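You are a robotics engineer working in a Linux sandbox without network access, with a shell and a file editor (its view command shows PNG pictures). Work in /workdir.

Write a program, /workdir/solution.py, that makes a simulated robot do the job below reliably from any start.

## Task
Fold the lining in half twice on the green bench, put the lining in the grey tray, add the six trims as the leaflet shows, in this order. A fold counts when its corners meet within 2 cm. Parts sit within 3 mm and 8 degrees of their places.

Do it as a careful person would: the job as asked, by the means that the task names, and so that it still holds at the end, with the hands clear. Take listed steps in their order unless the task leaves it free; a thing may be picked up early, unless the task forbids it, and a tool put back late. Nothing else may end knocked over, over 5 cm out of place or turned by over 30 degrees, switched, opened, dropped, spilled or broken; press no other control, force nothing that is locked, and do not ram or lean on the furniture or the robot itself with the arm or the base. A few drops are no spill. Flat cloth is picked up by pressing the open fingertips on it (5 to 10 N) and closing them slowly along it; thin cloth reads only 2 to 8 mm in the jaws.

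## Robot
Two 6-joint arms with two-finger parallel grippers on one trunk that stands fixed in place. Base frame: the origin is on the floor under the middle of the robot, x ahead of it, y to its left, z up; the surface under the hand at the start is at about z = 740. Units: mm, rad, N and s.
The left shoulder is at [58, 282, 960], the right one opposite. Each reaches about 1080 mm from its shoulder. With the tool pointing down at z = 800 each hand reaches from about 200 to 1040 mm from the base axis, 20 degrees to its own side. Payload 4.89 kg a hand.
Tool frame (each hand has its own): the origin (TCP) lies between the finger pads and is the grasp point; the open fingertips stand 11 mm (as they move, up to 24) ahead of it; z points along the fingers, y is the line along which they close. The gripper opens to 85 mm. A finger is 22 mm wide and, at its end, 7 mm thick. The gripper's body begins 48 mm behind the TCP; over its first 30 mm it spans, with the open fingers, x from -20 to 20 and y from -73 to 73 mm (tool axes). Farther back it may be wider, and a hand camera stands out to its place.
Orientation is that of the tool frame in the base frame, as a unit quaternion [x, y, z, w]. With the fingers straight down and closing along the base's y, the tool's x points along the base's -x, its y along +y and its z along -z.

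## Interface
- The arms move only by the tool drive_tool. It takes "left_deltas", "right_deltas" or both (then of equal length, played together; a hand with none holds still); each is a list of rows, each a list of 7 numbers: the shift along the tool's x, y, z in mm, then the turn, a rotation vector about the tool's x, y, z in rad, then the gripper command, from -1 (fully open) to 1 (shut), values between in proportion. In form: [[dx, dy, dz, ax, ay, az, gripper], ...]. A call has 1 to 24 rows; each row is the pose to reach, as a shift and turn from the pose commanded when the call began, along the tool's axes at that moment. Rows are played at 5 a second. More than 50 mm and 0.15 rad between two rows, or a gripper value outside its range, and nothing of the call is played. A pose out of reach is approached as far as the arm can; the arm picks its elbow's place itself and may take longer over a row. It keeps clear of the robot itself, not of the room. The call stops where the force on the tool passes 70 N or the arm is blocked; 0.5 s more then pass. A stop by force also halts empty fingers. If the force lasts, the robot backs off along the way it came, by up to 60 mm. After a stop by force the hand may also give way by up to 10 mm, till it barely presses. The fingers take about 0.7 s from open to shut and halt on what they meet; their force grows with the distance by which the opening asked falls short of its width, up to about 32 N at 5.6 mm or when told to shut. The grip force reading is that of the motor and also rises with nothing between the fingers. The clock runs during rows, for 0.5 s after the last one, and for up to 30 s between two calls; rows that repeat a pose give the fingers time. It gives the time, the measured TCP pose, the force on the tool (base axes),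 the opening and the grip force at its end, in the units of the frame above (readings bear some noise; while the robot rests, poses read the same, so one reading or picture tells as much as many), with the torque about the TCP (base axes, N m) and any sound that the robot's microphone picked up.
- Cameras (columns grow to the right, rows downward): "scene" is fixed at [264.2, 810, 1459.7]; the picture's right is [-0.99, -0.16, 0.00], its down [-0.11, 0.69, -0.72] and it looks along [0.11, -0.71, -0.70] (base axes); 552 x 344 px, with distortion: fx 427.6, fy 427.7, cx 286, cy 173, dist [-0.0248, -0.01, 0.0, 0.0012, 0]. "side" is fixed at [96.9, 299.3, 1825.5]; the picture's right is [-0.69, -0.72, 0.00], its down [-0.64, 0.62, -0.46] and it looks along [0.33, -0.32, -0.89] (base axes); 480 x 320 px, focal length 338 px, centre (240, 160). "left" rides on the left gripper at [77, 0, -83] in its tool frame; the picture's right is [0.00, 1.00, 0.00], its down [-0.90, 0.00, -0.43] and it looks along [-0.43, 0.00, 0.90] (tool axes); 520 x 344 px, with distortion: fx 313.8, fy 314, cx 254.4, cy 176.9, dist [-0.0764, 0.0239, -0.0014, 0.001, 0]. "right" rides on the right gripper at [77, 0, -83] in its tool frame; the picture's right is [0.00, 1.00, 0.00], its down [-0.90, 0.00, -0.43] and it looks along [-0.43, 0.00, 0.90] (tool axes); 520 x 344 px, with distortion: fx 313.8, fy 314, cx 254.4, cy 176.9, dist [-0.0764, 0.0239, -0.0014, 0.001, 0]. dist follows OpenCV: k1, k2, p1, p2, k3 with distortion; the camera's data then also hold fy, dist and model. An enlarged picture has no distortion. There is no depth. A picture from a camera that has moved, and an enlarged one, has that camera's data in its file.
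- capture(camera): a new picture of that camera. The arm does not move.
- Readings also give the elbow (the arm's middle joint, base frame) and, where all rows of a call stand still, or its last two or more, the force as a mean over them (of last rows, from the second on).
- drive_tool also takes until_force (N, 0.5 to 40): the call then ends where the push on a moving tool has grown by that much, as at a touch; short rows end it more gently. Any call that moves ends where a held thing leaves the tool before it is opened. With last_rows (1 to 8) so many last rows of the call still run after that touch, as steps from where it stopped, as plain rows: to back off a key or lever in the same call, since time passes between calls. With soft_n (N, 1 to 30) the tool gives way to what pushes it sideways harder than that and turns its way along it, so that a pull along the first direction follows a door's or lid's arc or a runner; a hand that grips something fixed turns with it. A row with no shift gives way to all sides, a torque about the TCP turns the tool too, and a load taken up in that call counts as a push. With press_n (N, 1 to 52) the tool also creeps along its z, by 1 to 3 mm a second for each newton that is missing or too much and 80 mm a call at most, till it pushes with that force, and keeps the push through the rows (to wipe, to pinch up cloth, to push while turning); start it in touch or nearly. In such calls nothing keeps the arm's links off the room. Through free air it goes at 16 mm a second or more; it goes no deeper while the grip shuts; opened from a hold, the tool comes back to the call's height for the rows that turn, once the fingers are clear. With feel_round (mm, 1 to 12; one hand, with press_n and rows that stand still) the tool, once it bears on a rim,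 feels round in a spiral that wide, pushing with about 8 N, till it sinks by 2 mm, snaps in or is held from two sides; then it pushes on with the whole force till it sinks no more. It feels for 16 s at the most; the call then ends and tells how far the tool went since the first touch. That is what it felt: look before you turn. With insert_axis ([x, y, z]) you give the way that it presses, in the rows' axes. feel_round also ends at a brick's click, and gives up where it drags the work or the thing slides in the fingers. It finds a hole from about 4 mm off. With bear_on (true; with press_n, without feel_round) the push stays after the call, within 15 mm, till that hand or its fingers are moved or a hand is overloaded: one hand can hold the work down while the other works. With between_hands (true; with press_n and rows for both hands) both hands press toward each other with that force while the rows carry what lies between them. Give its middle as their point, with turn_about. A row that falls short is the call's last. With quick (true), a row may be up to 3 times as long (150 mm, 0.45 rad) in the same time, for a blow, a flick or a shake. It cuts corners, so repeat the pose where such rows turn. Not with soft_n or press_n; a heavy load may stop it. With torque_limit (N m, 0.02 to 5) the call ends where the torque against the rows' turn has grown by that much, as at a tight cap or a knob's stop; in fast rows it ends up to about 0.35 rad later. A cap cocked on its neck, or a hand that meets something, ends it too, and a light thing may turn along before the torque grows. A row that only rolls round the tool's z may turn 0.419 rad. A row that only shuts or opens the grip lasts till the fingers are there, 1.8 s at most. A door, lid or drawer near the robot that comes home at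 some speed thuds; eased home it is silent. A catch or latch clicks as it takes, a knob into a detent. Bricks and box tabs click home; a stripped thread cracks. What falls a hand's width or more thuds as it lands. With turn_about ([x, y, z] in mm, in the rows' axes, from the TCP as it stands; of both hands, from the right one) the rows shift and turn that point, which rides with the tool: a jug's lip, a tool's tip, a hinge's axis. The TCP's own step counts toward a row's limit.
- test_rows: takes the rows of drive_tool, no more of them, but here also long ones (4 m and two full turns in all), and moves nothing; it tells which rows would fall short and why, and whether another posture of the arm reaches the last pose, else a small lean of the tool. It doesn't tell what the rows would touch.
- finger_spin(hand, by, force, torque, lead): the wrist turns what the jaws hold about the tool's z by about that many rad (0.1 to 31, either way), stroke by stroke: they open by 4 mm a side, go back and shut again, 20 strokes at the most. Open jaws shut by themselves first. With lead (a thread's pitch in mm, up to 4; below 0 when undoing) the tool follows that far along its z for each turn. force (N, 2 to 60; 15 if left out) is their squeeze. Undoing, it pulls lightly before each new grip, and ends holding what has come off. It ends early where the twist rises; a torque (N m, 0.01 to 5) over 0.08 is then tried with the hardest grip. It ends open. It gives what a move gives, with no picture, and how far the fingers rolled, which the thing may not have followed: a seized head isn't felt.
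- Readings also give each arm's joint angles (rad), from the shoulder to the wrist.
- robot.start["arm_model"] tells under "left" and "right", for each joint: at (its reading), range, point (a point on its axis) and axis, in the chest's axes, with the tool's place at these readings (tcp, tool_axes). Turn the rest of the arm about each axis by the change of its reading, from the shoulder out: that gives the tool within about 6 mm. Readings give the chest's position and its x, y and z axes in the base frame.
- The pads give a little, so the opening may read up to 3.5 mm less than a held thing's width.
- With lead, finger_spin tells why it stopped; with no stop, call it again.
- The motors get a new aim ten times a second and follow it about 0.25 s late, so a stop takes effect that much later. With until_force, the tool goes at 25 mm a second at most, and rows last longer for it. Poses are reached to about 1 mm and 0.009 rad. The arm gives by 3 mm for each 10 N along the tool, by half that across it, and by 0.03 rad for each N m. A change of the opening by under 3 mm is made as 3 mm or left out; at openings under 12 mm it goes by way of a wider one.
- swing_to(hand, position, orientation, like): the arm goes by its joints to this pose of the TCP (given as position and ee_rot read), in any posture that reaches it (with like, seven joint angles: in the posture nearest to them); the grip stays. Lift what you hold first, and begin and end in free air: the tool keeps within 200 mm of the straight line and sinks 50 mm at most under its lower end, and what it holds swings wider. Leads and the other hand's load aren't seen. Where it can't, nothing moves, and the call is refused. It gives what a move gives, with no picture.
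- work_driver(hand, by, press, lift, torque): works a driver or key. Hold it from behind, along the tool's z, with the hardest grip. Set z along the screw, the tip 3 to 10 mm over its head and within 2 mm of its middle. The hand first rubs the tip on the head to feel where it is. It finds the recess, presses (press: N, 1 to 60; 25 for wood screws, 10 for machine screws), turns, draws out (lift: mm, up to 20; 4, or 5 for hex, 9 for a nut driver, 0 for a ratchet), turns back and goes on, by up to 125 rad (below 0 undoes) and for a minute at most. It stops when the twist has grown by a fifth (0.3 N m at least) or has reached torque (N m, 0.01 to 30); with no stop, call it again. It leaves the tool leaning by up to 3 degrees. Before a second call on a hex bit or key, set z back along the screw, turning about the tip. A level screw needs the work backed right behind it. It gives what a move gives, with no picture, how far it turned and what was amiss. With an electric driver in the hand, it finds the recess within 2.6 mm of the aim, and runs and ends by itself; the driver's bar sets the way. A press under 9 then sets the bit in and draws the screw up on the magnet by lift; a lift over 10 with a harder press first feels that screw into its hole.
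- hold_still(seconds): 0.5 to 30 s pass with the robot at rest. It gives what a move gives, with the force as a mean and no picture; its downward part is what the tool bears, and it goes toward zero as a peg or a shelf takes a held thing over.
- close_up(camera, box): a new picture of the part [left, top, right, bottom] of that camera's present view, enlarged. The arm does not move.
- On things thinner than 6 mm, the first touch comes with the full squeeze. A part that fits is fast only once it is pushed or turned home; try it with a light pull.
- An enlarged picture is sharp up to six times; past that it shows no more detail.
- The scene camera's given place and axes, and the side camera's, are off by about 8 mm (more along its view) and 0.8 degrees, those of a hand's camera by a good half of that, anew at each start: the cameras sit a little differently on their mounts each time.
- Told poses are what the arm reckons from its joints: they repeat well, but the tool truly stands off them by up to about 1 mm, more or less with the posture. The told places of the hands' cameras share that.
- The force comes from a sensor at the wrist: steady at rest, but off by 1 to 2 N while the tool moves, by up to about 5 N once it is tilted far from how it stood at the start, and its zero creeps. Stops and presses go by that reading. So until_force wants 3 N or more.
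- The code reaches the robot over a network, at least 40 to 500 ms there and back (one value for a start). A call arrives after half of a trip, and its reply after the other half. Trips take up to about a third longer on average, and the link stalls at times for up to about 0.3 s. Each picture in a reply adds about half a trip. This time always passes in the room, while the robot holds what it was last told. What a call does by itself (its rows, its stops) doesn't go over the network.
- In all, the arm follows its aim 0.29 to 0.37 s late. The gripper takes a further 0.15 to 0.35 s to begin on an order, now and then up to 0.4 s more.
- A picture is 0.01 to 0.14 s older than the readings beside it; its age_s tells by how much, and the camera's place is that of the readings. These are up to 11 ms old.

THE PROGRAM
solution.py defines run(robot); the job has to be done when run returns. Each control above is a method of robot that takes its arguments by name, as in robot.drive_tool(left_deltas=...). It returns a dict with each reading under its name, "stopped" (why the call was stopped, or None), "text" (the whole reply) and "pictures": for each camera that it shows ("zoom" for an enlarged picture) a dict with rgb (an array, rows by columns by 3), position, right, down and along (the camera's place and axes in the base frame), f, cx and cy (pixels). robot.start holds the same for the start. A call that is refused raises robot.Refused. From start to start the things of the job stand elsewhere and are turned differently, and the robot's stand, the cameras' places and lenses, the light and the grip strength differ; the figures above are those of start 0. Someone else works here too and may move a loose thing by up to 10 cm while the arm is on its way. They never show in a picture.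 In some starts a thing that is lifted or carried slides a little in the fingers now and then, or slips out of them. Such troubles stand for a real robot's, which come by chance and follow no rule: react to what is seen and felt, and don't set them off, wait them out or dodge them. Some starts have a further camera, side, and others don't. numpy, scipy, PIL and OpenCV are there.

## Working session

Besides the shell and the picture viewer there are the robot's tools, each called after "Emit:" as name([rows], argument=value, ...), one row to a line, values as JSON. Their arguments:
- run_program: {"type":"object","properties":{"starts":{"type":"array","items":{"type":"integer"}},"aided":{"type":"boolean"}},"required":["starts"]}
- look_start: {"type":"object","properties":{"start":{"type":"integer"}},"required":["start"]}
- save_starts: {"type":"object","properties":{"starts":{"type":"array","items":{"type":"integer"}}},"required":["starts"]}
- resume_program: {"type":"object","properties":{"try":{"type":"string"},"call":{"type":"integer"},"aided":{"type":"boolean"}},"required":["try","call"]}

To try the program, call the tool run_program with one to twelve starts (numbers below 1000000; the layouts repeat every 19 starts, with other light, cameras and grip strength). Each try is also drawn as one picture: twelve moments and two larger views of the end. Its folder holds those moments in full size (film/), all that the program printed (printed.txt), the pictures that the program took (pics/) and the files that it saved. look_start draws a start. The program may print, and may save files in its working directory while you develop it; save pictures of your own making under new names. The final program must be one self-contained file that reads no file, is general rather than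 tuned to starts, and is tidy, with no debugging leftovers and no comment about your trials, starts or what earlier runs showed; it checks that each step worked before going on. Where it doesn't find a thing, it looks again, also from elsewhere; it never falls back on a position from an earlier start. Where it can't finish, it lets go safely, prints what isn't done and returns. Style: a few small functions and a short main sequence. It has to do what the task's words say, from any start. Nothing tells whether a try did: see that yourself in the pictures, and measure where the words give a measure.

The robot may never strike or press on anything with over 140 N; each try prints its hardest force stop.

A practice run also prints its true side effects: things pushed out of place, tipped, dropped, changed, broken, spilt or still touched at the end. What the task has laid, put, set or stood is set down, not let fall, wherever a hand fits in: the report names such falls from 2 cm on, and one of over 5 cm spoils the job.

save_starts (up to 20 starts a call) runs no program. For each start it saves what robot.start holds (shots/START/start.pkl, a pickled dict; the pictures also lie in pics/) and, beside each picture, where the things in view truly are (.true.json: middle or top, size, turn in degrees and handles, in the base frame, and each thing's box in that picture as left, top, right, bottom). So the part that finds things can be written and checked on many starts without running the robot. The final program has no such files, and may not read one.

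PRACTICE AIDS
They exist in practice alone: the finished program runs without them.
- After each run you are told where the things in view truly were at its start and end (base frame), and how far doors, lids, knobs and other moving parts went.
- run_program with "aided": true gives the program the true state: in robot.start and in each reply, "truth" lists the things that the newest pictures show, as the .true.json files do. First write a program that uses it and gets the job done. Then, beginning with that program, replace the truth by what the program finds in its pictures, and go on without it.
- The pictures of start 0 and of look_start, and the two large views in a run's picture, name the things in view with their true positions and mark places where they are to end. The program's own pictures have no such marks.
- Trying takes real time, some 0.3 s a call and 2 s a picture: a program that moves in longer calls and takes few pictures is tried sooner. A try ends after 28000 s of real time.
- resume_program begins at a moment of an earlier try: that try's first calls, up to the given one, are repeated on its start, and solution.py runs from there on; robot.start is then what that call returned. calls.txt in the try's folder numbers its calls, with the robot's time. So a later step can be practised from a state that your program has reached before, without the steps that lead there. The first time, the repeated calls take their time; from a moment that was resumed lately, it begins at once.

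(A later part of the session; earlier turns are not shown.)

```bash
cd /workdir; mkdir -p tmp; cat > tmp/mont.py <<'E'
import pickle,cv2,numpy as np,json
for cam in ['scene','side']:
    ims=[]
    for s in range(19):
        d=pickle.load(open(f'shots/{s}/start.pkl','rb'))
        if cam in d['pictures']:
            im=d['pictures'][cam]['rgb'][:,:,::-1].copy()
        else: im=np.zeros((320,480,3),np.uint8)
        cv2.putText(im,str(s),(5,20),0,0.7,(0,255,255),2)
        ims.append(im)
    ims.append(ims[0]*0)
    for k,(a,b) in enumerate([(0,9),(9,18)]):
        sub=ims[a:b]
        cv2.imwrite(f'tmp/m_{cam}_{k}.png',np.vstack([np.hstack(sub[i*3:i*3+3]) for i in range(3)]))
for s in range(19):
    d=pickle.load(open(f'shots/{s}/start.pkl','rb'))
    print('==',s,list(d['pictures']),d['left_position'],d['right_position'],d['chest position'],d['pictures']['scene']['position'],d['pictures']['scene']['f'])
    T={}
    for c in d['pictures']:
        for t in json.load(open(f'shots/{s}/pics/000_{c}.true.json'))['things']:
            t.pop('box',None)
            T[(t['name'],str(t.get('centre',t.get('top'))))]=t
    for t in T.values():
        if t['name']=='lining': print('  ',t)
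        else: print('  ',t['name'],t.get('centre',t.get('top')),t['size'],t['yaw'],t.get('tilt'))
E
python3 tmp/mont.py
```

```text
== 0 ['scene', 'right', 'left', 'side'] [602.9, 278.8, 1021.5] [588.5, -168.9, 1022.9] [0.0, 0.0, 960.1] [ 264.2  810.  1459.7] 427.6
   {'name': 'lining', 'centre': [407.0, -355.0, 753.0], 'corners': [[323.0, -423.0, 741.0], [522.0, -417.0, 741.0], [513.0, -279.0, 741.0], [361.0, -203.0, 741.0]], 'top_z': 790.0, 'own_corners': [[380.0, -401.0, 741.0], [317.0, -346.0, 741.0], [361.0, -203.0, 741.0], [522.0, -417.0, 741.0]], 'lies_open': 0.38}
   green bench [620.0, 125.0, 740.0] [1690.0, 800.0] 90.0 None
   grey tray [360.0, 170.0, 746.0] [236.0, 196.0] -90.0 None
   small webbing roll [540.0, 433.0, 761.0] [56.0, 56.0, 25.0] -9.0 0
   small thread cone [466.0, 446.0, 788.0] [47.0, 47.0, 78.0] -84.0 0
   zip tape roll [418.0, 368.0, 764.0] [50.0, 50.0, 30.0] -84.0 0
   wound bobbin [406.0, 421.0, 755.0] [26.0, 24.0, 12.0] 35.0 0
   wound bobbin [357.0, 361.0, 755.0] [26.0, 24.0, 12.0] -50.0 0
   strap buckle [247.0, 392.0, 755.0] [64.0, 33.0, 12.0] 75.0 0
   tray leaflet [690.0, -10.0, 873.0] [420.0, 193.0, 265.0] -90.0 0
   grey tray [420.0, 170.0, 774.0] [250.0, 330.0, 68.0] -90.0 0
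   trims board [400.0, 401.0, 747.0] [140.0, 320.0, 15.0] -84.0 0
   roll of pouch cloth [854.0, -400.0, 782.0] [96.0, 608.0, 84.0] -180.0 0
== 1 ['scene', 'right', 'left', 'side'] [626.7, 239.5, 1050.9] [564.3, -200.9, 1045.6] [-0.0, 0.0, 959.9] [ -31.4  721.  1511.5] 468.7
   {'name': 'lining', 'centre': [535.0, -412.0, 753.0], 'corners': [[431.0, -454.0, 741.0], [618.0, -510.0, 741.0], [660.0, -378.0, 744.0], [543.0, -260.0, 741.0]], 'top_z': 789.0, 'own_corners': [[492.0, -449.0, 741.0], [447.0, -378.0, 741.0], [543.0, -260.0, 741.0], [618.0, -510.0, 741.0]], 'lies_open': 0.39}
   green bench [670.0, 75.0, 740.0] [1690.0, 800.0] 90.0 None
   grey tray [410.0, 120.0, 746.0] [236.0, 196.0] -90.0 None
   small webbing roll [586.0, 300.0, 761.0] [56.0, 56.0, 25.0] -94.0 0
   small thread cone [585.0, 474.0, 759.0] [47.0, 47.0, 78.0] 177.0 95
   zip tape roll [476.0, 308.0, 764.0] [50.0, 50.0, 30.0] -94.0 0
   wound bobbin [457.0, 366.0, 755.0] [26.0, 24.0, 12.0] 154.0 0
   wound bobbin [401.0, 367.0, 755.0] [26.0, 24.0, 12.0] 131.0 0
   strap buckle [313.0, 346.0, 757.0] [64.0, 33.0, 12.0] -23.0 9
   tray leaflet [740.0, -60.0, 873.0] [420.0, 193.0, 265.0] -90.0 0
   grey tray [470.0, 120.0, 774.0] [250.0, 330.0, 68.0] -90.0 0
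   trims board [464.0, 344.0, 747.0] [140.0, 320.0, 15.0] -94.0 0
== 2 ['scene', 'right', 'left', 'side'] [677.6, 289.2, 1077.9] [532.8, -175.1, 992.0] [-0.1, -0.1, 960.0] [ 902.3 -253.9 1695. ] 394.6
   {'name': 'lining', 'centre': [426.0, -448.0, 758.0], 'corners': [[334.0, -490.0, 741.0], [524.0, -515.0, 741.0], [543.0, -442.0, 750.0], [392.0, -346.0, 741.0]], 'top_z': 813.0, 'own_corners': [[394.0, -480.0, 741.0], [342.0, -437.0, 755.0], [368.0, -394.0, 745.0], [524.0, -515.0, 741.0]], 'lies_open': 0.27}
   green bench [620.0, 125.0, 740.0] [1690.0, 800.0] 90.0 None
   grey tray [360.0, 170.0, 746.0] [236.0, 196.0] -90.0 None
   small webbing roll [582.0, 346.0, 760.0] [56.0, 56.0, 25.0] -114.0 17
   small thread cone [529.0, 421.0, 788.0] [47.0, 47.0, 78.0] 93.0 0
   zip tape roll [418.0, 372.0, 764.0] [50.0, 50.0, 30.0] -18.0 0
   wound bobbin [312.0, 428.0, 755.0] [26.0, 24.0, 12.0] -132.0 0
   wound bobbin [407.0, 433.0, 755.0] [26.0, 24.0, 12.0] 87.0 0
   strap buckle [295.0, 350.0, 759.0] [64.0, 33.0, 12.0] 19.0 8
   tray leaflet [690.0, -10.0, 873.0] [420.0, 193.0, 265.0] -90.0 0
   grey tray [420.0, 170.0, 774.0] [250.0, 330.0, 68.0] -90.0 0
   trims board [415.0, 390.0, 747.0] [140.0, 320.0, 15.0] -90.0 0
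   roll of pouch cloth [854.0, -400.0, 782.0] [96.0, 608.0, 84.0] -180.0 0
== 3 ['scene', 'right', 'left', 'side'] [658.3, 189.0, 1022.3] [649.1, -323.4, 1078.1] [0.3, 0.0, 960.0] [ 234.6  883.1 1835.7] 468.7
   {'name': 'lining', 'centre': [524.0, -470.0, 755.0], 'corners': [[466.0, -558.0, 752.0], [630.0, -528.0, 741.0], [589.0, -353.0, 750.0], [473.0, -320.0, 741.0]], 'top_z': 799.0, 'own_corners': [[510.0, -512.0, 741.0], [435.0, -485.0, 744.0], [473.0, -320.0, 741.0], [630.0, -528.0, 741.0]], 'lies_open': 0.36}
   green bench [720.0, 25.0, 740.0] [1690.0, 800.0] 90.0 None
   grey tray [460.0, 70.0, 746.0] [236.0, 196.0] -90.0 None
   small webbing roll [608.0, 373.0, 760.0] [56.0, 56.0, 25.0] -4.0 16
   small thread cone [434.0, 339.0, 788.0] [47.0, 47.0, 78.0] 68.0 0
   zip tape roll [547.0, 258.0, 764.0] [50.0, 50.0, 30.0] -88.0 0
   wound bobbin [497.0, 314.0, 755.0] [26.0, 24.0, 12.0] 154.0 0
   wound bobbin [479.0, 265.0, 755.0] [26.0, 24.0, 12.0] -88.0 0
   strap buckle [360.0, 263.0, 753.0] [64.0, 33.0, 12.0] -165.0 11
   grey tray [520.0, 70.0, 774.0] [250.0, 330.0, 68.0] -90.0 0
   trims board [531.0, 292.0, 747.0] [140.0, 320.0, 15.0] -88.0 0
   tray leaflet [790.0, -110.0, 873.0] [420.0, 193.0, 265.0] -90.0 0
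== 4 ['scene', 'right', 'left', 'side'] [522.5, 287.8, 999.6] [531.6, -178.6, 1034.9] [-0.0, 0.1, 960.1] [ 893.7 -451.  1610.7] 352.5
   {'name': 'lining', 'centre': [366.0, -433.0, 759.0], 'corners': [[288.0, -500.0, 759.0], [451.0, -514.0, 741.0], [464.0, -385.0, 770.0], [323.0, -369.0, 760.0]], 'top_z': 806.0, 'own_corners': [[320.0, -468.0, 741.0], [298.0, -389.0, 747.0], [323.0, -369.0, 760.0], [451.0, -514.0, 741.0]], 'lies_open': 0.27}
   green bench [620.0, 125.0, 740.0] [1690.0, 800.0] 90.0 None
   grey tray [360.0, 170.0, 746.0] [236.0, 196.0] -90.0 None
   small webbing roll [543.0, 357.0, 761.0] [56.0, 56.0, 25.0] 56.0 0
   small thread cone [482.0, 448.0, 788.0] [47.0, 47.0, 78.0] -81.0 0
   zip tape roll [435.0, 351.0, 764.0] [50.0, 50.0, 30.0] 38.0 0
   wound bobbin [394.0, 424.0, 755.0] [26.0, 24.0, 12.0] -47.0 0
   wound bobbin [351.0, 334.0, 755.0] [26.0, 24.0, 12.0] 75.0 0
   strap buckle [274.0, 421.0, 759.0] [64.0, 33.0, 12.0] -33.0 8
   grey tray [420.0, 170.0, 774.0] [250.0, 330.0, 68.0] -90.0 0
   tray leaflet [691.0, -38.0, 873.0] [420.0, 193.0, 265.0] -90.0 0
   trims board [396.0, 383.0, 747.0] [140.0, 320.0, 15.0] -91.0 0
== 5 ['scene', 'right', 'left', 'side'] [514.2, 222.8, 1076.9] [583.5, -194.3, 994.5] [0.0, -0.1, 960.1] [ 135.8  862.6 1513.5] 405.4
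   {'name': 'lining', 'centre': [456.0, -364.0, 753.0], 'corners': [[358.0, -410.0, 746.0], [556.0, -455.0, 741.0], [576.0, -319.0, 741.0], [444.0, -219.0, 741.0]], 'top_z': 786.0, 'own_corners': [[418.0, -397.0, 741.0], [369.0, -333.0, 741.0], [444.0, -219.0, 741.0], [556.0, -455.0, 741.0]], 'lies_open': 0.38}
   green bench [620.0, 125.0, 740.0] [1690.0, 800.0] 90.0 None
   grey tray [360.0, 170.0, 746.0] [236.0, 196.0] -90.0 None
   small webbing roll [545.0, 360.0, 761.0] [56.0, 56.0, 25.0] -87.0 0
   small thread cone [517.0, 528.0, 759.0] [47.0, 47.0, 78.0] -20.0 95
   zip tape roll [421.0, 362.0, 764.0] [50.0, 50.0, 30.0] 98.0 0
   wound bobbin [363.0, 426.0, 755.0] [26.0, 24.0, 12.0] -87.0 0
   wound bobbin [336.0, 363.0, 755.0] [26.0, 24.0, 12.0] 163.0 0
   strap buckle [274.0, 382.0, 758.0] [64.0, 33.0, 12.0] 118.0 9
   tray leaflet [690.0, -10.0, 873.0] [420.0, 193.0, 265.0] -90.0 0
   grey tray [420.0, 170.0, 774.0] [250.0, 330.0, 68.0] -90.0 0
   trims board [418.0, 389.0, 747.0] [140.0, 320.0, 15.0] -87.0 0
   roll of pouch cloth [854.0, -400.0, 782.0] [96.0, 608.0, 84.0] -180.0 0
== 6 ['scene', 'right', 'left', 'side'] [531.1, 178.4, 1032.3] [614.3, -327.3, 997.1] [0.2, 0.1, 959.8] [ 888.  -327.9 1758.1] 402.7
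   {'name': 'lining', 'centre': [458.0, -534.0, 754.0], 'corners': [[404.0, -438.0, 749.0], [393.0, -618.0, 753.0], [570.0, -592.0, 741.0], [537.0, -431.0, 744.0]], 'top_z': 793.0, 'own_corners': [[429.0, -572.0, 741.0], [367.0, -522.0, 742.0], [404.0, -438.0, 749.0], [570.0, -592.0, 741.0]], 'lies_open': 0.33}
   green bench [620.0, 25.0, 740.0] [1690.0, 800.0] 90.0 None
   grey tray [360.0, 70.0, 746.0] [236.0, 196.0] -90.0 None
   small webbing roll [564.0, 312.0, 761.0] [56.0, 56.0, 25.0] 98.0 0
   small thread cone [442.0, 431.0, 759.0] [47.0, 47.0, 78.0] -173.0 95
   zip tape roll [418.0, 240.0, 764.0] [50.0, 50.0, 30.0] -80.0 0
   wound bobbin [317.0, 251.0, 755.0] [26.0, 24.0, 12.0] -170.0 0
   wound bobbin [321.0, 328.0, 755.0] [26.0, 24.0, 12.0] 23.0 0
   strap buckle [245.0, 306.0, 752.0] [64.0, 33.0, 12.0] -90.0 22
   tray leaflet [690.0, -110.0, 873.0] [420.0, 193.0, 265.0] -90.0 0
   grey tray [420.0, 70.0, 774.0] [250.0, 330.0, 68.0] -90.0 0
   trims board [415.0, 290.0, 747.0] [140.0, 320.0, 15.0] -90.0 0
   roll of pouch cloth [854.0, -500.0, 782.0] [96.0, 608.0, 84.0] -180.0 0
== 7 ['scene', 'right', 'left', 'side'] [543.1, 139.6, 994.4] [531.1, -360.2, 1047.8] [0.1, 0.2, 959.8] [ 888.   445.4 1544.3] 355.0
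   {'name': 'lining', 'centre': [359.0, -552.0, 758.0], 'corners': [[259.0, -569.0, 756.0], [409.0, -661.0, 741.0], [478.0, -552.0, 770.0], [375.0, -456.0, 741.0]], 'top_z': 800.0, 'own_corners': [[320.0, -564.0, 741.0], [282.0, -499.0, 750.0], [344.0, -476.0, 791.0], [409.0, -661.0, 741.0]], 'lies_open': 0.29}
   green bench [620.0, 25.0, 740.0] [1690.0, 800.0] 90.0 None
   grey tray [360.0, 70.0, 746.0] [236.0, 196.0] -90.0 None
   small webbing roll [563.0, 351.0, 761.0] [56.0, 56.0, 25.0] -111.0 19
   small thread cone [469.0, 332.0, 788.0] [47.0, 47.0, 78.0] -87.0 0
   zip tape roll [418.0, 257.0, 764.0] [50.0, 50.0, 30.0] -87.0 0
   wound bobbin [400.0, 317.0, 755.0] [26.0, 24.0, 12.0] -38.0 0
   wound bobbin [350.0, 264.0, 755.0] [26.0, 24.0, 12.0] -87.0 0
   strap buckle [271.0, 353.0, 755.0] [64.0, 33.0, 12.0] 64.0 0
   grey tray [420.0, 70.0, 774.0] [250.0, 330.0, 68.0] -90.0 0
   trims board [401.0, 291.0, 747.0] [140.0, 320.0, 15.0] -87.0 0
   tray leaflet [690.0, -110.0, 873.0] [420.0, 193.0, 265.0] -90.0 0
   roll of pouch cloth [854.0, -500.0, 782.0] [96.0, 608.0, 84.0] -180.0 0
== 8 ['scene', 'right', 'left', 'side'] [596.4, 201.9, 1019.2] [528.9, -184.7, 1057.1] [0.2, -0.0, 960.1] [ -62.7 1028.  1558. ] 468.7
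   {'name': 'lining', 'centre': [442.0, -526.0, 756.0], 'corners': [[336.0, -553.0, 751.0], [493.0, -634.0, 741.0], [566.0, -527.0, 766.0], [469.0, -409.0, 746.0]], 'top_z': 800.0, 'own_corners': [[397.0, -546.0, 741.0], [368.0, -474.0, 748.0], [443.0, -446.0, 747.0], [493.0, -634.0, 741.0]], 'lies_open': 0.32}
   green bench [670.0, 75.0, 740.0] [1690.0, 800.0] 90.0 None
   grey tray [410.0, 120.0, 746.0] [236.0, 196.0] -90.0 None
   small webbing roll [634.0, 401.0, 759.0] [56.0, 56.0, 25.0] -174.0 15
   small thread cone [489.0, 402.0, 788.0] [47.0, 47.0, 78.0] -18.0 0
   zip tape roll [480.0, 305.0, 764.0] [50.0, 50.0, 30.0] -90.0 0
   wound bobbin [418.0, 344.0, 755.0] [26.0, 24.0, 12.0] 171.0 0
   wound bobbin [373.0, 383.0, 755.0] [26.0, 24.0, 12.0] -103.0 0
   strap buckle [565.0, 313.0, 755.0] [64.0, 33.0, 12.0] 3.0 0
   grey tray [470.0, 120.0, 774.0] [250.0, 330.0, 68.0] -90.0 0
   tray leaflet [740.0, -60.0, 873.0] [420.0, 193.0, 265.0] -90.0 0
   trims board [465.0, 340.0, 747.0] [140.0, 320.0, 15.0] -90.0 0
== 9 ['scene', 'right', 'left', 'side'] [496.5, 349.2, 1060.9] [552.4, -92.7, 1085.1] [0.0, -0.0, 959.9] [ 901.1  449.9 1608.3] 350.3
   {'name': 'lining', 'centre': [388.0, -389.0, 755.0], 'corners': [[291.0, -431.0, 752.0], [481.0, -476.0, 741.0], [501.0, -346.0, 757.0], [355.0, -286.0, 741.0]], 'top_z': 796.0, 'own_corners': [[360.0, -418.0, 741.0], [299.0, -371.0, 745.0], [355.0, -286.0, 741.0], [481.0, -476.0, 741.0]], 'lies_open': 0.32}
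   green bench [620.0, 175.0, 740.0] [1690.0, 800.0] 90.0 None
   grey tray [360.0, 220.0, 746.0] [236.0, 196.0] -90.0 None
   small webbing roll [570.0, 451.0, 761.0] [56.0, 56.0, 25.0] 163.0 0
   small thread cone [461.0, 476.0, 788.0] [47.0, 47.0, 78.0] -113.0 0
   zip tape roll [417.0, 391.0, 764.0] [50.0, 50.0, 30.0] -4.0 0
   wound bobbin [399.0, 465.0, 755.0] [26.0, 24.0, 12.0] 105.0 0
   wound bobbin [362.0, 415.0, 755.0] [26.0, 24.0, 12.0] -90.0 0
   strap buckle [279.0, 424.0, 759.0] [64.0, 33.0, 12.0] 163.0 9
   tray leaflet [690.0, 40.0, 873.0] [420.0, 193.0, 265.0] -90.0 0
   trims board [415.0, 440.0, 747.0] [140.0, 320.0, 15.0] -90.0 0
   grey tray [420.0, 220.0, 774.0] [250.0, 330.0, 68.0] -90.0 0
== 10 ['scene', 'right', 'left', 'side'] [516.4, 218.6, 1033.4] [594.6, -252.3, 1055.2] [-0.1, -0.1, 960.0] [   9.8  731.6 1425.1] 409.1
   {'name': 'lining', 'centre': [487.0, -411.0, 754.0], 'corners': [[388.0, -409.0, 755.0], [549.0, -514.0, 741.0], [607.0, -407.0, 747.0], [550.0, -257.0, 741.0]], 'top_z': 795.0, 'own_corners': [[447.0, -431.0, 741.0], [411.0, -368.0, 745.0], [550.0, -257.0, 741.0], [549.0, -514.0, 741.0]], 'lies_open': 0.37}
   green bench [670.0, 75.0, 740.0] [1690.0, 800.0] 90.0 None
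   grey tray [410.0, 120.0, 746.0] [236.0, 196.0] -90.0 None
   small webbing roll [603.0, 414.0, 760.0] [56.0, 56.0, 25.0] 78.0 17
   small thread cone [338.0, 397.0, 788.0] [47.0, 47.0, 78.0] 24.0 0
   zip tape roll [472.0, 302.0, 764.0] [50.0, 50.0, 30.0] -90.0 0
   wound bobbin [466.0, 378.0, 755.0] [26.0, 24.0, 12.0] 28.0 0
   wound bobbin [405.0, 376.0, 755.0] [26.0, 24.0, 12.0] 53.0 0
   strap buckle [303.0, 286.0, 755.0] [64.0, 33.0, 12.0] 1.0 0
   grey tray [470.0, 120.0, 774.0] [250.0, 330.0, 68.0] -90.0 0
   trims board [457.0, 337.0, 747.0] [140.0, 320.0, 15.0] -90.0 0
   tray leaflet [740.0, -60.0, 873.0] [420.0, 193.0, 265.0] -90.0 0
== 11 ['scene', 'right', 'left', 'side'] [549.0, 352.3, 997.4] [545.3, -133.8, 1020.3] [0.0, -0.0, 960.0] [ -35.4  715.2 1468.5] 459.6
   {'name': 'lining', 'centre': [388.0, -415.0, 755.0], 'corners': [[286.0, -443.0, 751.0], [446.0, -497.0, 742.0], [503.0, -374.0, 752.0], [378.0, -278.0, 741.0]], 'top_z': 799.0, 'own_corners': [[344.0, -440.0, 741.0], [321.0, -399.0, 762.0], [378.0, -278.0, 741.0], [446.0, -497.0, 742.0]], 'lies_open': 0.33}
   green bench [620.0, 125.0, 740.0] [1690.0, 800.0] 90.0 None
   grey tray [360.0, 170.0, 746.0] [236.0, 196.0] -90.0 None
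   small webbing roll [564.0, 363.0, 761.0] [56.0, 56.0, 25.0] -71.0 18
   small thread cone [534.0, 444.0, 788.0] [47.0, 47.0, 78.0] 84.0 0
   zip tape roll [414.0, 367.0, 764.0] [50.0, 50.0, 30.0] -91.0 0
   wound bobbin [392.0, 429.0, 755.0] [26.0, 24.0, 12.0] -50.0 0
   wound bobbin [346.0, 378.0, 755.0] [26.0, 24.0, 12.0] -91.0 0
   strap buckle [249.0, 362.0, 755.0] [64.0, 33.0, 12.0] 133.0 0
   tray leaflet [690.0, -10.0, 873.0] [420.0, 193.0, 265.0] -90.0 0
   trims board [400.0, 402.0, 747.0] [140.0, 320.0, 15.0] -91.0 0
   grey tray [420.0, 170.0, 774.0] [250.0, 330.0, 68.0] -90.0 0
== 12 ['scene', 'right', 'left', 'side'] [697.9, 354.7, 991.4] [597.8, -255.1, 1057.0] [-0.0, -0.2, 960.0] [  27.3  759.6 1983.6] 423.1
   {'name': 'lining', 'centre': [437.0, -505.0, 757.0], 'corners': [[345.0, -545.0, 747.0], [513.0, -596.0, 741.0], [556.0, -506.0, 757.0], [426.0, -400.0, 744.0]], 'top_z': 799.0, 'own_corners': [[404.0, -528.0, 741.0], [350.0, -473.0, 741.0], [394.0, -463.0, 773.0], [513.0, -596.0, 741.0]], 'lies_open': 0.28}
   green bench [670.0, 75.0, 740.0] [1690.0, 800.0] 90.0 None
   grey tray [410.0, 120.0, 746.0] [236.0, 196.0] -90.0 None
   small webbing roll [490.0, 392.0, 761.0] [56.0, 56.0, 25.0] 176.0 0
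   small thread cone [588.0, 473.0, 759.0] [47.0, 47.0, 78.0] -164.0 95
   zip tape roll [501.0, 302.0, 764.0] [50.0, 50.0, 30.0] 120.0 0
   wound bobbin [412.0, 380.0, 755.0] [26.0, 24.0, 12.0] -90.0 0
   wound bobbin [409.0, 332.0, 755.0] [26.0, 24.0, 12.0] 83.0 0
   strap buckle [327.0, 366.0, 759.0] [64.0, 33.0, 12.0] 7.0 9
   tray leaflet [740.0, -60.0, 873.0] [420.0, 193.0, 265.0] -90.0 0
   trims board [465.0, 340.0, 747.0] [140.0, 320.0, 15.0] -90.0 0
   grey tray [470.0, 120.0, 774.0] [250.0, 330.0, 68.0] -90.0 0
== 13 ['scene', 'right', 'left', 'side'] [516.1, 217.7, 1058.7] [536.8, -161.5, 1091.7] [-0.0, 0.1, 960.2] [ -95.9  761.3 1980.1] 454.3
   {'name': 'lining', 'centre': [448.0, -456.0, 754.0], 'corners': [[363.0, -516.0, 741.0], [549.0, -519.0, 741.0], [551.0, -383.0, 754.0], [413.0, -302.0, 741.0]], 'top_z': 793.0, 'own_corners': [[422.0, -498.0, 741.0], [353.0, -455.0, 741.0], [413.0, -302.0, 741.0], [549.0, -519.0, 741.0]], 'lies_open': 0.37}
   green bench [620.0, 125.0, 740.0] [1690.0, 800.0] 90.0 None
   grey tray [360.0, 170.0, 746.0] [236.0, 196.0] -90.0 None
   small webbing roll [539.0, 377.0, 761.0] [56.0, 56.0, 25.0] 18.0 0
   small thread cone [550.0, 485.0, 784.0] [47.0, 47.0, 78.0] 137.0 16
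   zip tape roll [397.0, 363.0, 764.0] [50.0, 50.0, 30.0] 83.0 0
   wound bobbin [425.0, 426.0, 755.0] [26.0, 24.0, 12.0] 8.0 0
   wound bobbin [328.0, 362.0, 755.0] [26.0, 24.0, 12.0] -126.0 0
   strap buckle [265.0, 361.0, 755.0] [64.0, 33.0, 12.0] -177.0 0
   grey tray [420.0, 170.0, 774.0] [250.0, 330.0, 68.0] -90.0 0
   tray leaflet [690.0, -10.0, 873.0] [420.0, 193.0, 265.0] -90.0 0
   trims board [414.0, 404.0, 747.0] [140.0, 320.0, 15.0] -94.0 0
== 14 ['scene', 'right', 'left', 'side'] [596.1, 307.7, 1004.5] [578.5, -200.2, 1015.3] [-0.1, 0.1, 959.9] [1.0000e-01 7.9110e+02 1.4009e+03] 366.6
   {'name': 'lining', 'centre': [443.0, -378.0, 754.0], 'corners': [[343.0, -420.0, 741.0], [525.0, -474.0, 741.0], [566.0, -358.0, 741.0], [453.0, -216.0, 741.0]], 'top_z': 793.0, 'own_corners': [[403.0, -411.0, 740.0], [352.0, -354.0, 741.0], [453.0, -216.0, 741.0], [525.0, -474.0, 741.0]], 'lies_open': 0.38}
   green bench [620.0, 125.0, 740.0] [1690.0, 800.0] 90.0 None
   grey tray [360.0, 170.0, 746.0] [236.0, 196.0] -90.0 None
   small webbing roll [523.0, 372.0, 761.0] [56.0, 56.0, 25.0] 145.0 0
   small thread cone [513.0, 456.0, 788.0] [47.0, 47.0, 78.0] -179.0 0
   zip tape roll [428.0, 389.0, 764.0] [50.0, 50.0, 30.0] -166.0 0
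   wound bobbin [362.0, 430.0, 755.0] [26.0, 24.0, 12.0] -90.0 0
   wound bobbin [359.0, 326.0, 755.0] [26.0, 24.0, 12.0] -111.0 0
   strap buckle [305.0, 436.0, 758.0] [64.0, 33.0, 12.0] -111.0 8
   tray leaflet [690.0, -10.0, 873.0] [420.0, 193.0, 265.0] -90.0 0
   grey tray [420.0, 170.0, 774.0] [250.0, 330.0, 68.0] -90.0 0
   trims board [415.0, 390.0, 747.0] [140.0, 320.0, 15.0] -90.0 0
   roll of pouch cloth [854.0, -400.0, 782.0] [96.0, 608.0, 84.0] -180.0 0
== 15 ['scene', 'right', 'left', 'side'] [538.9, 152.8, 1021.9] [513.5, -224.8, 1042.8] [-0.0, -0.0, 960.0] [ 792.4 -665.5 1600.2] 336.0
   {'name': 'lining', 'centre': [479.0, -492.0, 757.0], 'corners': [[440.0, -371.0, 741.0], [387.0, -539.0, 747.0], [587.0, -550.0, 741.0], [538.0, -377.0, 754.0]], 'top_z': 800.0, 'own_corners': [[443.0, -518.0, 741.0], [434.0, -497.0, 758.0], [440.0, -371.0, 741.0], [587.0, -550.0, 741.0]], 'lies_open': 0.31}
   green bench [670.0, 75.0, 740.0] [1690.0, 800.0] 90.0 None
   grey tray [410.0, 120.0, 746.0] [236.0, 196.0] -90.0 None
   small webbing roll [611.0, 299.0, 761.0] [56.0, 56.0, 25.0] -123.0 0
   small thread cone [539.0, 429.0, 784.0] [47.0, 47.0, 78.0] -84.0 16
   zip tape roll [480.0, 305.0, 764.0] [50.0, 50.0, 30.0] -90.0 0
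   wound bobbin [370.0, 293.0, 755.0] [26.0, 24.0, 12.0] 114.0 0
   wound bobbin [411.0, 358.0, 755.0] [26.0, 24.0, 12.0] -111.0 0
   strap buckle [332.0, 344.0, 760.0] [64.0, 33.0, 12.0] -177.0 9
   grey tray [470.0, 120.0, 774.0] [250.0, 330.0, 68.0] -90.0 0
   trims board [465.0, 340.0, 747.0] [140.0, 320.0, 15.0] -90.0 0
   tray leaflet [740.0, -60.0, 873.0] [420.0, 193.0, 265.0] -90.0 0
== 16 ['scene', 'right', 'left', 'side'] [601.1, 186.1, 1047.6] [658.1, -339.4, 1058.4] [-0.1, 0.1, 960.1] [ 861.4  586.5 1552.5] 336.1
   {'name': 'lining', 'centre': [484.0, -421.0, 756.0], 'corners': [[402.0, -484.0, 741.0], [591.0, -467.0, 741.0], [576.0, -324.0, 760.0], [439.0, -271.0, 741.0]], 'top_z': 791.0, 'own_corners': [[457.0, -459.0, 741.0], [389.0, -440.0, 767.0], [439.0, -271.0, 741.0], [591.0, -467.0, 741.0]], 'lies_open': 0.36}
   green bench [670.0, 75.0, 740.0] [1690.0, 800.0] 90.0 None
   grey tray [410.0, 120.0, 746.0] [236.0, 196.0] -90.0 None
   small webbing roll [593.0, 299.0, 761.0] [56.0, 56.0, 25.0] -92.0 0
   small thread cone [627.0, 428.0, 783.0] [47.0, 47.0, 78.0] 105.0 14
   zip tape roll [484.0, 303.0, 764.0] [50.0, 50.0, 30.0] -92.0 0
   wound bobbin [418.0, 380.0, 755.0] [26.0, 24.0, 12.0] -92.0 0
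   wound bobbin [431.0, 329.0, 755.0] [26.0, 24.0, 12.0] -75.0 0
   strap buckle [324.0, 328.0, 757.0] [64.0, 33.0, 12.0] -50.0 9
   grey tray [470.0, 120.0, 774.0] [250.0, 330.0, 68.0] -90.0 0
   tray leaflet [740.0, -60.0, 873.0] [420.0, 193.0, 265.0] -90.0 0
   trims board [470.0, 338.0, 747.0] [140.0, 320.0, 15.0] -92.0 0
   roll of pouch cloth [904.0, -450.0, 782.0] [96.0, 608.0, 84.0] -180.0 0
== 17 ['scene', 'right', 'left', 'side'] [602.5, 227.8, 1020.4] [640.8, -197.7, 1070.5] [0.1, -0.1, 959.9] [ 848.7  629.3 1542.8] 396.6
   {'name': 'lining', 'centre': [485.0, -383.0, 756.0], 'corners': [[388.0, -425.0, 752.0], [557.0, -458.0, 741.0], [598.0, -381.0, 753.0], [470.0, -285.0, 741.0]], 'top_z': 802.0, 'own_corners': [[445.0, -404.0, 741.0], [433.0, -383.0, 754.0], [452.0, -308.0, 743.0], [557.0, -458.0, 741.0]], 'lies_open': 0.26}
   green bench [620.0, 125.0, 740.0] [1690.0, 800.0] 90.0 None
   grey tray [360.0, 170.0, 746.0] [236.0, 196.0] -90.0 None
   small webbing roll [543.0, 357.0, 761.0] [56.0, 56.0, 25.0] -89.0 0
   small thread cone [447.0, 481.0, 784.0] [47.0, 47.0, 78.0] -148.0 16
   zip tape roll [425.0, 341.0, 764.0] [50.0, 50.0, 30.0] -79.0 0
   wound bobbin [363.0, 428.0, 755.0] [26.0, 24.0, 12.0] -89.0 0
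   wound bobbin [364.0, 363.0, 755.0] [26.0, 24.0, 12.0] -89.0 0
   strap buckle [275.0, 368.0, 758.0] [64.0, 33.0, 12.0] 126.0 9
   tray leaflet [692.0, -66.0, 873.0] [420.0, 193.0, 265.0] -90.0 0
   grey tray [420.0, 170.0, 774.0] [250.0, 330.0, 68.0] -90.0 0
   trims board [417.0, 389.0, 747.0] [140.0, 320.0, 15.0] -89.0 0
   roll of pouch cloth [854.0, -400.0, 782.0] [96.0, 608.0, 84.0] -180.0 0
== 18 ['scene', 'right', 'left', 'side'] [600.9, 212.1, 1003.2] [537.5, -267.1, 1062.3] [0.1, -0.1, 960.1] [-403.8  714.7 2260.1] 468.7
   {'name': 'lining', 'centre': [455.0, -415.0, 754.0], 'corners': [[362.0, -457.0, 747.0], [524.0, -518.0, 741.0], [568.0, -359.0, 741.0], [472.0, -260.0, 741.0]], 'top_z': 797.0, 'own_corners': [[419.0, -426.0, 741.0], [384.0, -369.0, 742.0], [472.0, -260.0, 741.0], [524.0, -518.0, 741.0]], 'lies_open': 0.36}
   green bench [670.0, 75.0, 740.0] [1690.0, 800.0] 90.0 None
   grey tray [410.0, 120.0, 746.0] [236.0, 196.0] -90.0 None
   small webbing roll [580.0, 369.0, 761.0] [56.0, 56.0, 25.0] -60.0 0
   small thread cone [481.0, 385.0, 788.0] [47.0, 47.0, 78.0] 36.0 0
   zip tape roll [480.0, 293.0, 764.0] [50.0, 50.0, 30.0] -135.0 0
   wound bobbin [412.0, 380.0, 755.0] [26.0, 24.0, 12.0] -90.0 0
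   wound bobbin [382.0, 281.0, 755.0] [26.0, 24.0, 12.0] -16.0 0
   strap buckle [348.0, 382.0, 758.0] [64.0, 33.0, 12.0] 25.0 13
   grey tray [470.0, 120.0, 774.0] [250.0, 330.0, 68.0] -90.0 0
   trims board [465.0, 340.0, 747.0] [140.0, 320.0, 15.0] -90.0 0
   tray leaflet [740.0, -60.0, 873.0] [420.0, 193.0, 265.0] -90.0 0
```

View /workdir/tmp/m_scene_0.png

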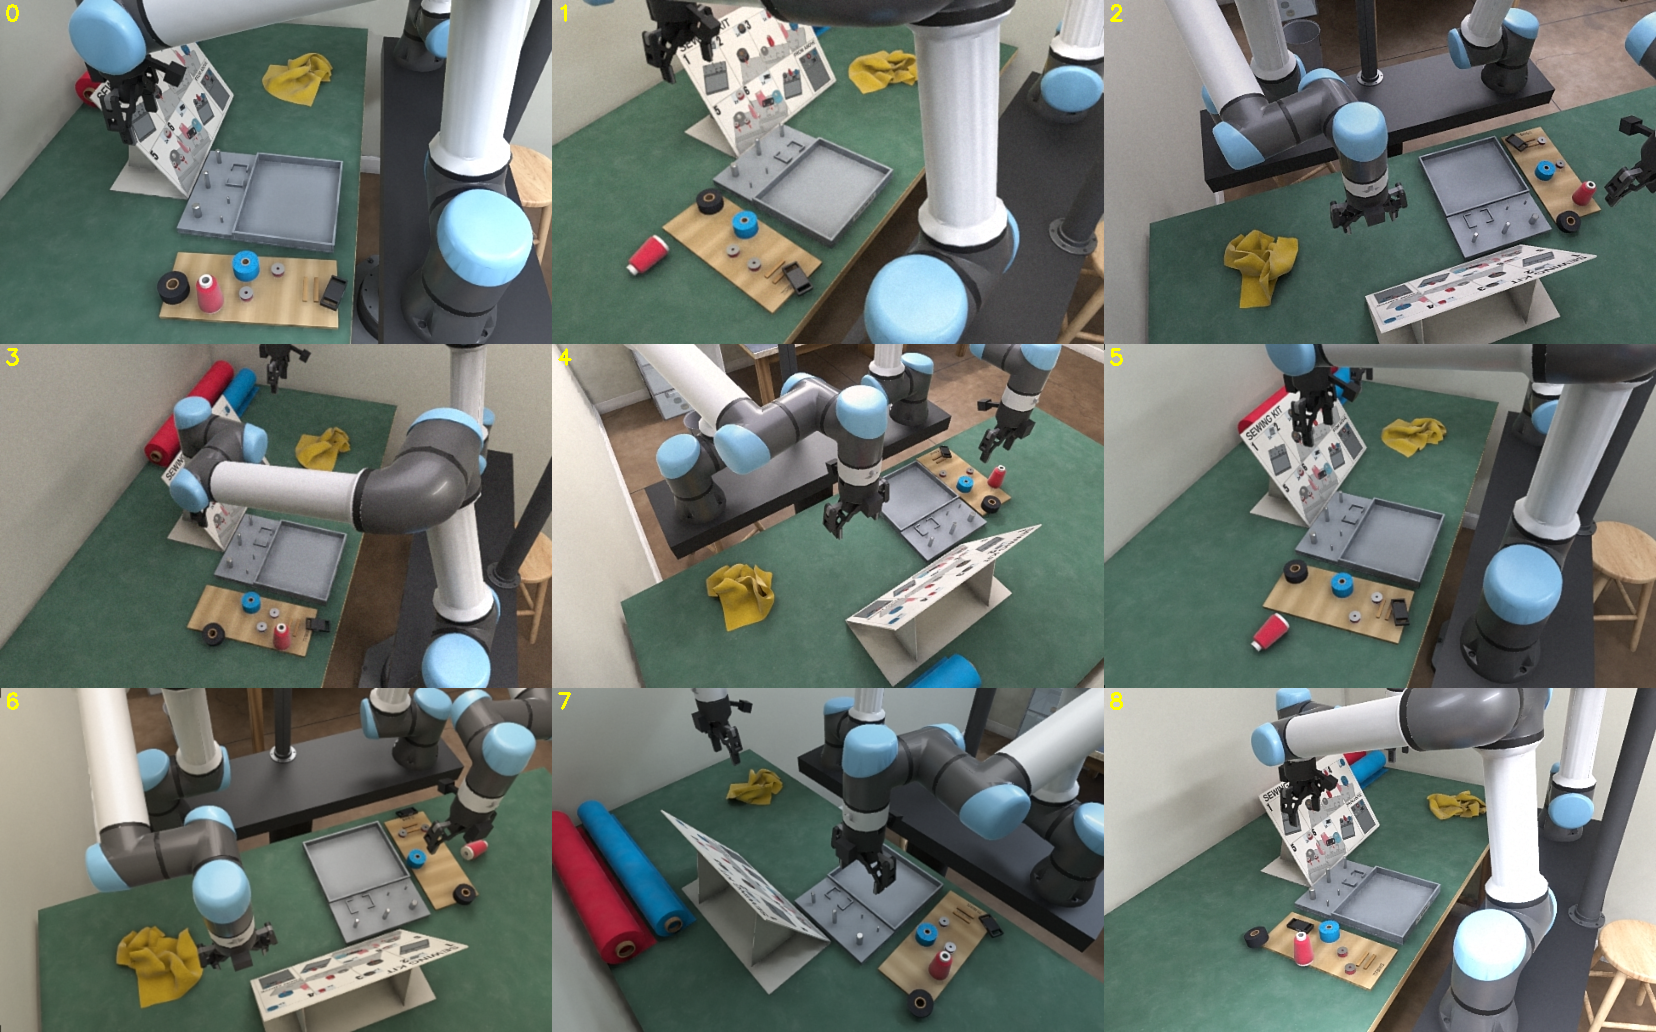

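View /workdir/tmp/m_scene_1.png

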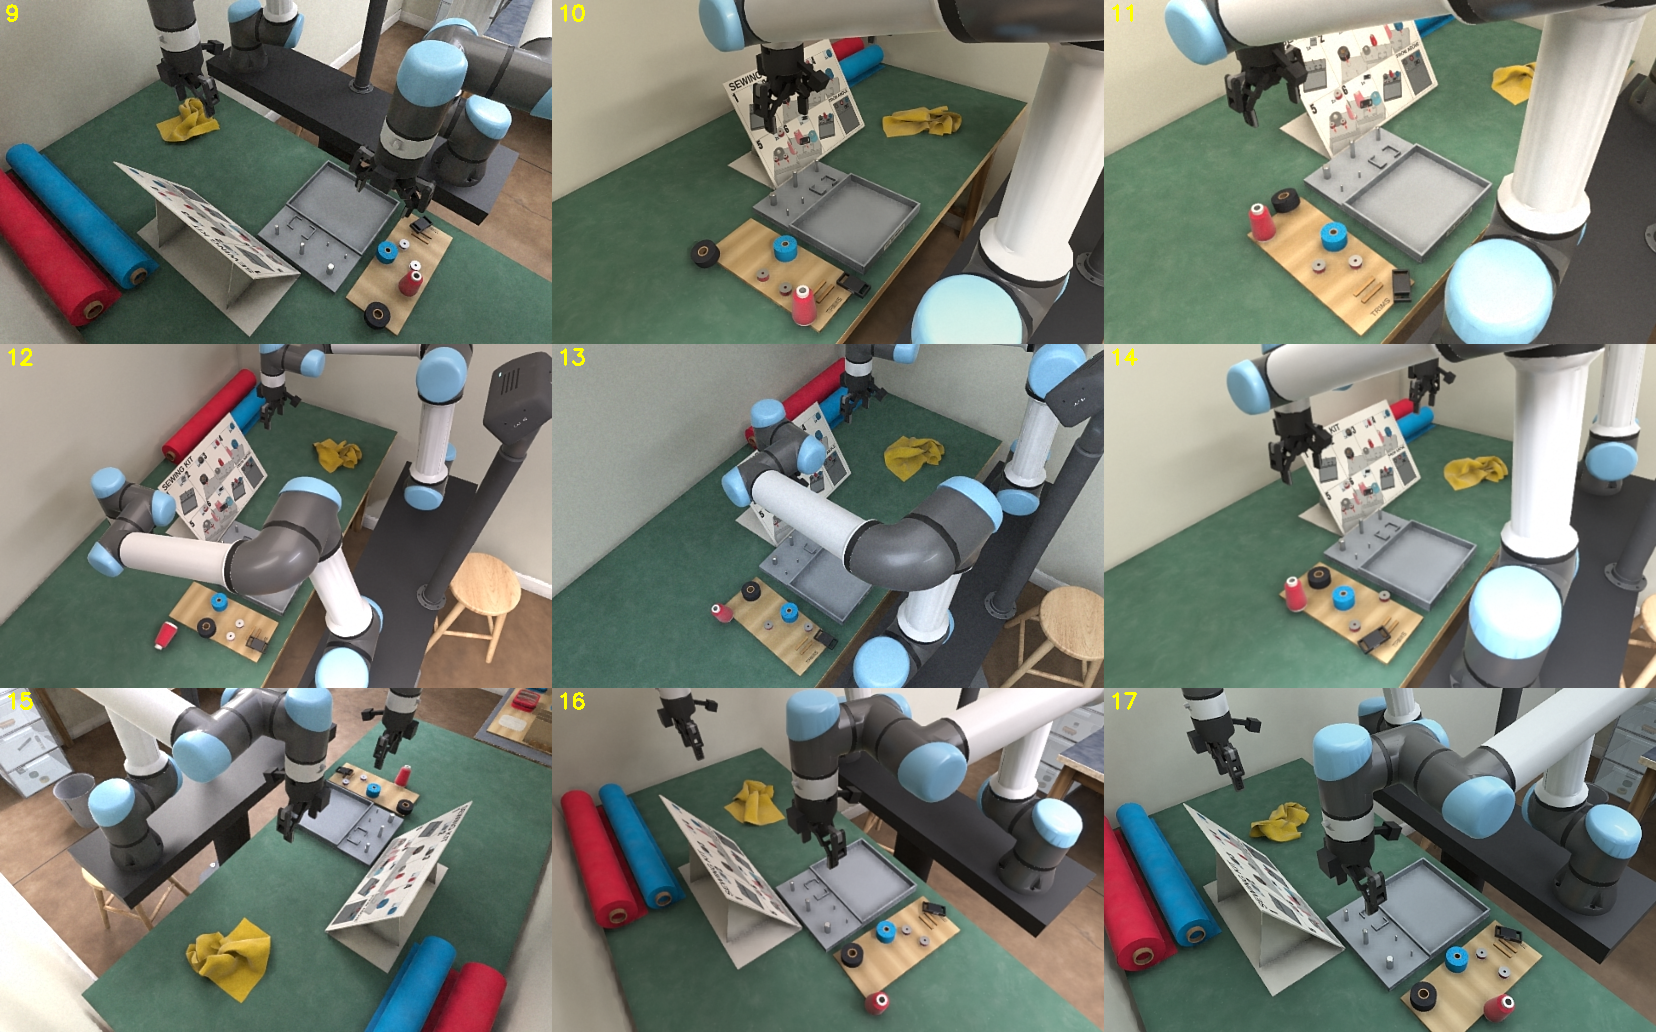

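```bash
mkdir -p /workdir/dev; cd /workdir; cat > dev/base0.py <<'E'
import numpy as np, cv2, pickle, time
from scipy.spatial.transform import Rotation as Rot
DOWN = np.diag([-1., 1., -1.])
def rz(a): return Rot.from_euler('z', a, degrees=True).as_matrix()
def ry(a): return Rot.from_euler('y', a, degrees=True).as_matrix()
def rx(a): return Rot.from_euler('x', a, degrees=True).as_matrix()
class Bot:
    def __init__(s, robot):
        s.r = robot; s.last = robot.start; s.grip = {'left': -1., 'right': -1.}
        s.cmd = {h: s.pose(h) for h in ('left', 'right')}
        s.n = 0
    def pose(s, h):
        return np.array(s.last[h + '_position'], float), Rot.from_quat(s.last[h + '_ee_rot']).as_matrix()
    def go(s, h, p, R=None, g=None, step=40, **kw):
        p0, R0 = s.pose(h)
        R = R0 if R is None else R
        p = np.array(p, float)
        if g is not None: s.grip[h] = g
        while True:
            p0, R0 = s.pose(h)
            d = R0.T @ (p - p0); w = Rot.from_matrix(R0.T @ R).as_rotvec()
            n = int(max(1, np.ceil(np.linalg.norm(d) / step), np.ceil(np.linalg.norm(w) / 0.14)))
            rows = [list(d * k / n) + list(w * k / n) + [s.grip[h]] for k in range(1, min(n, 24) + 1)]
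            s.last = s.r.drive_tool(**{h + '_deltas': rows}, **kw)
            if n <= 24 or s.last['stopped']: break
        return s.last
    def shot(s, cam, name, box=None):
        r = s.r.capture(camera=cam) if box is None else s.r.close_up(camera=cam, box=box)
        p = r['pictures'][cam if box is None else 'zoom']
        cv2.imwrite(name + '.png', p['rgb'][:, :, ::-1])
        pickle.dump(r, open(name + '.pkl', 'wb'))
        return p
E
cat > dev/e1.py <<'E'
def run(robot):
    b = Bot(robot)
    t=time.time()
    r = b.go('left', [420, 400, 1000], DOWN)
    print(r['text'], list(r['pictures']), time.time()-t)
    r = b.go('right', [450, -10, 1020], ry(-35) @ DOWN)
    print(r['text'], time.time()-t)
    b.shot('right', 'leaf')
    for i, box in enumerate([[0,0,260,172],[260,0,520,172],[0,130,260,302],[260,130,520,302]]):
        p=b.shot('right', f'leaf{i}', box)
        print({k:(v if k!='rgb' else v.shape) for k,v in p.items()}, time.time()-t)
    r = b.go('right', [430, -350, 1000], ry(25) @ DOWN)
    b.shot('right', 'lining')
    r = b.go('left', [420, 400, 950], ry(25) @ DOWN)
    b.shot('left', 'board')
    r = b.go('left', [450, 170, 950], ry(25) @ DOWN)
    b.shot('left', 'tray')
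    r = b.go('left', [470, 170, 880], DOWN)
    b.shot('left', 'tray2')
    print(robot.capture(camera='scene')['text'])
E
cat dev/base0.py dev/e1.py > solution.py
```

```text
(no output)
```

Emit:
run_program(starts=[0], aided=true)

```text
start 0: the program ran to its end; ended at 13 s after 16 calls; force stops 0; side effects: none; picture: runs/002_start0/film.png
truly, at the start (base frame, mm): lining middle [407.0, -355.0, 753.0], its own corners [[380.0, -401.0, 741.0], [317.0, -346.0, 741.0], [361.0, -203.0, 741.0], [522.0, -417.0, 741.0]], 38% lying open; green bench top [620.0, 125.0, 740.0], turned 90.0 degrees; grey tray top [360.0, 170.0, 746.0], turned -90.0 degrees; small webbing roll middle [540.0, 433.0, 761.0], turned -9.0 degrees; small thread cone middle [466.0, 446.0, 788.0], turned -84.0 degrees; zip tape roll middle [418.0, 368.0, 764.0], turned -84.0 degrees; wound bobbin middle [406.0, 421.0, 755.0], turned 35.0 degrees; wound bobbin middle [357.0, 361.0, 755.0], turned -50.0 degrees; strap buckle middle [247.0, 392.0, 755.0], turned 75.0 degrees; tray leaflet middle [690.0, -10.0, 873.0], turned -90.0 degrees; grey tray middle [420.0, 170.0, 774.0], turned -90.0 degrees; trims board middle [400.0, 401.0, 747.0], turned -84.0 degrees; roll of pouch cloth middle [854.0, -400.0, 782.0], turned -180.0 degrees
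truly, at the end (base frame, mm): lining middle [407.0, -355.0, 753.0], its own corners [[380.0, -401.0, 741.0], [317.0, -346.0, 741.0], [361.0, -203.0, 741.0], [522.0, -417.0, 741.0]], 38% lying open; green bench top [620.0, 125.0, 740.0], turned 90.0 degrees; grey tray top [360.0, 170.0, 746.0], turned -90.0 degrees; small webbing roll middle [540.0, 433.0, 761.0], turned -9.0 degrees; small thread cone middle [466.0, 446.0, 788.0], turned -84.0 degrees; zip tape roll middle [418.0, 368.0, 764.0], turned -84.0 degrees; wound bobbin middle [406.0, 421.0, 755.0], turned 35.0 degrees; wound bobbin middle [357.0, 361.0, 755.0], turned -50.0 degrees; strap buckle middle [247.0, 392.0, 755.0], turned 75.0 degrees; grey tray middle [420.0, 170.0, 774.0], turned -90.0 degrees; trims board middle [400.0, 401.0, 747.0], turned -84.0 degrees; tray leaflet middle [690.0, -10.0, 873.0], turned -90.0 degrees
ap: 85.3
left_grip_force: 0.1
left_joint angles: [-0.325, -0.333, 0.0, 2.217, 1.883, 1.569, -0.325]
left_elbow: [-70.0, 368.9, 1362.2]
right_position: [588.4, -168.7, 1022.9]
right_ee_rot: [0.0, 1.0, -0.001, 0.0]
right_wrist_force: [-0.1, 0.2, 0.1]
right_ft_torque: [-0.02, 0.0, -0.01]
right_finger_gap: 85.3
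right_grip_force: 0.1
right_joint angles: [0.213, 0.222, 0.0, 1.632, 1.854, 1.573, 0.213]
right_elbow: [149.9, -393.1, 1375.0]
left joints allow a turn about the tool's z of: [2.618, -3.316]
chest position: [0.0, 0.0, 960.1]
chest axes: [[1.0, 0.0001, 0.0], [-0.0001, 1.0, 0.0], [0.0, 0.0, 1.0]] [] 1.0209195613861084
clock: 3.9
left_position: [420.0, 399.3, 999.3]
left_ee_rot: [0.0, 1.0, 0.0, 0.0]
left_wrist_force: [0.0, -0.1, -0.1]
left_ft_torque: [0.01, -0.01, 0.0]
left_finger_gap: 85.3
left_grip_force: 0.0
left_joint angles: [-0.325, -0.332, 0.0, 2.215, 1.883, 1.571, -0.323]
left_elbow: [-69.0, 369.0, 1362.0]
right_position: [450.0, -10.3, 1020.2]
right_ee_rot: [-0.001, 0.954, -0.001, 0.301]
right_wrist_force: [-0.7, 1.4, 0.4]
right_ft_torque: [-0.12, 0.0, -0.1]
right_finger_gap: 85.3
right_grip_force: 0.0
right_joint angles: [0.74, 0.099, 0.0, 2.037, 2.613, 1.969, 0.639]
right_elbow: [85.8, -386.0, 1383.0]
right joints allow a turn about the tool's z of: [2.269, -3.665]
chest position: [0.0, 0.0, 960.1]
chest axes: [[1.0, 0.0, 0.0], [0.0, 1.0, 0.0], [0.0, 0.0, 1.0]] 1.9314398765563965
{'position': array([ 339.1,   -9.7, 1044.1]), 'right': array([-0.003,  1.   , -0.003]), 'down': array([0.4932, 0.0041, 0.8699]), 'along': array([ 0.8699,  0.0011, -0.4933]), 'f': 592.9, 'cx': 509.2, 'cy': 354.0, 'age_s': 0.019, 'rgb': (347, 520, 3)} 3.519179105758667
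{'position': array([ 338.9,   -9.6, 1044.2]), 'right': array([-0.0033,  1.    , -0.0031]), 'down': array([0.4935, 0.0043, 0.8698]), 'along': array([ 0.8698,  0.0013, -0.4935]), 'f': 594.5, 'cx': -10.6, 'cy': 354.1, 'age_s': 0.036, 'rgb': (347, 520, 3)} 4.186633348464966
{'position': array([ 338.9,   -9.7, 1044.2]), 'right': array([-0.0035,  1.    , -0.003 ]), 'down': array([0.4938, 0.0043, 0.8696]), 'along': array([ 0.8696,  0.0015, -0.4938]), 'f': 594.3, 'cx': 509.1, 'cy': 94.0, 'age_s': 0.019, 'rgb': (347, 520, 3)} 4.740714073181152
{'position': array([ 338.9,   -9.6, 1044.3]), 'right': array([-0.0036,  1.    , -0.003 ]), 'down': array([0.4939, 0.0044, 0.8696]), 'along': array([ 0.8696,  0.0017, -0.4939]), 'f': 595.4, 'cx': -10.7, 'cy': 94.0, 'age_s': 0.035, 'rgb': (347, 520, 3)} 5.4155144691467285
taken
```

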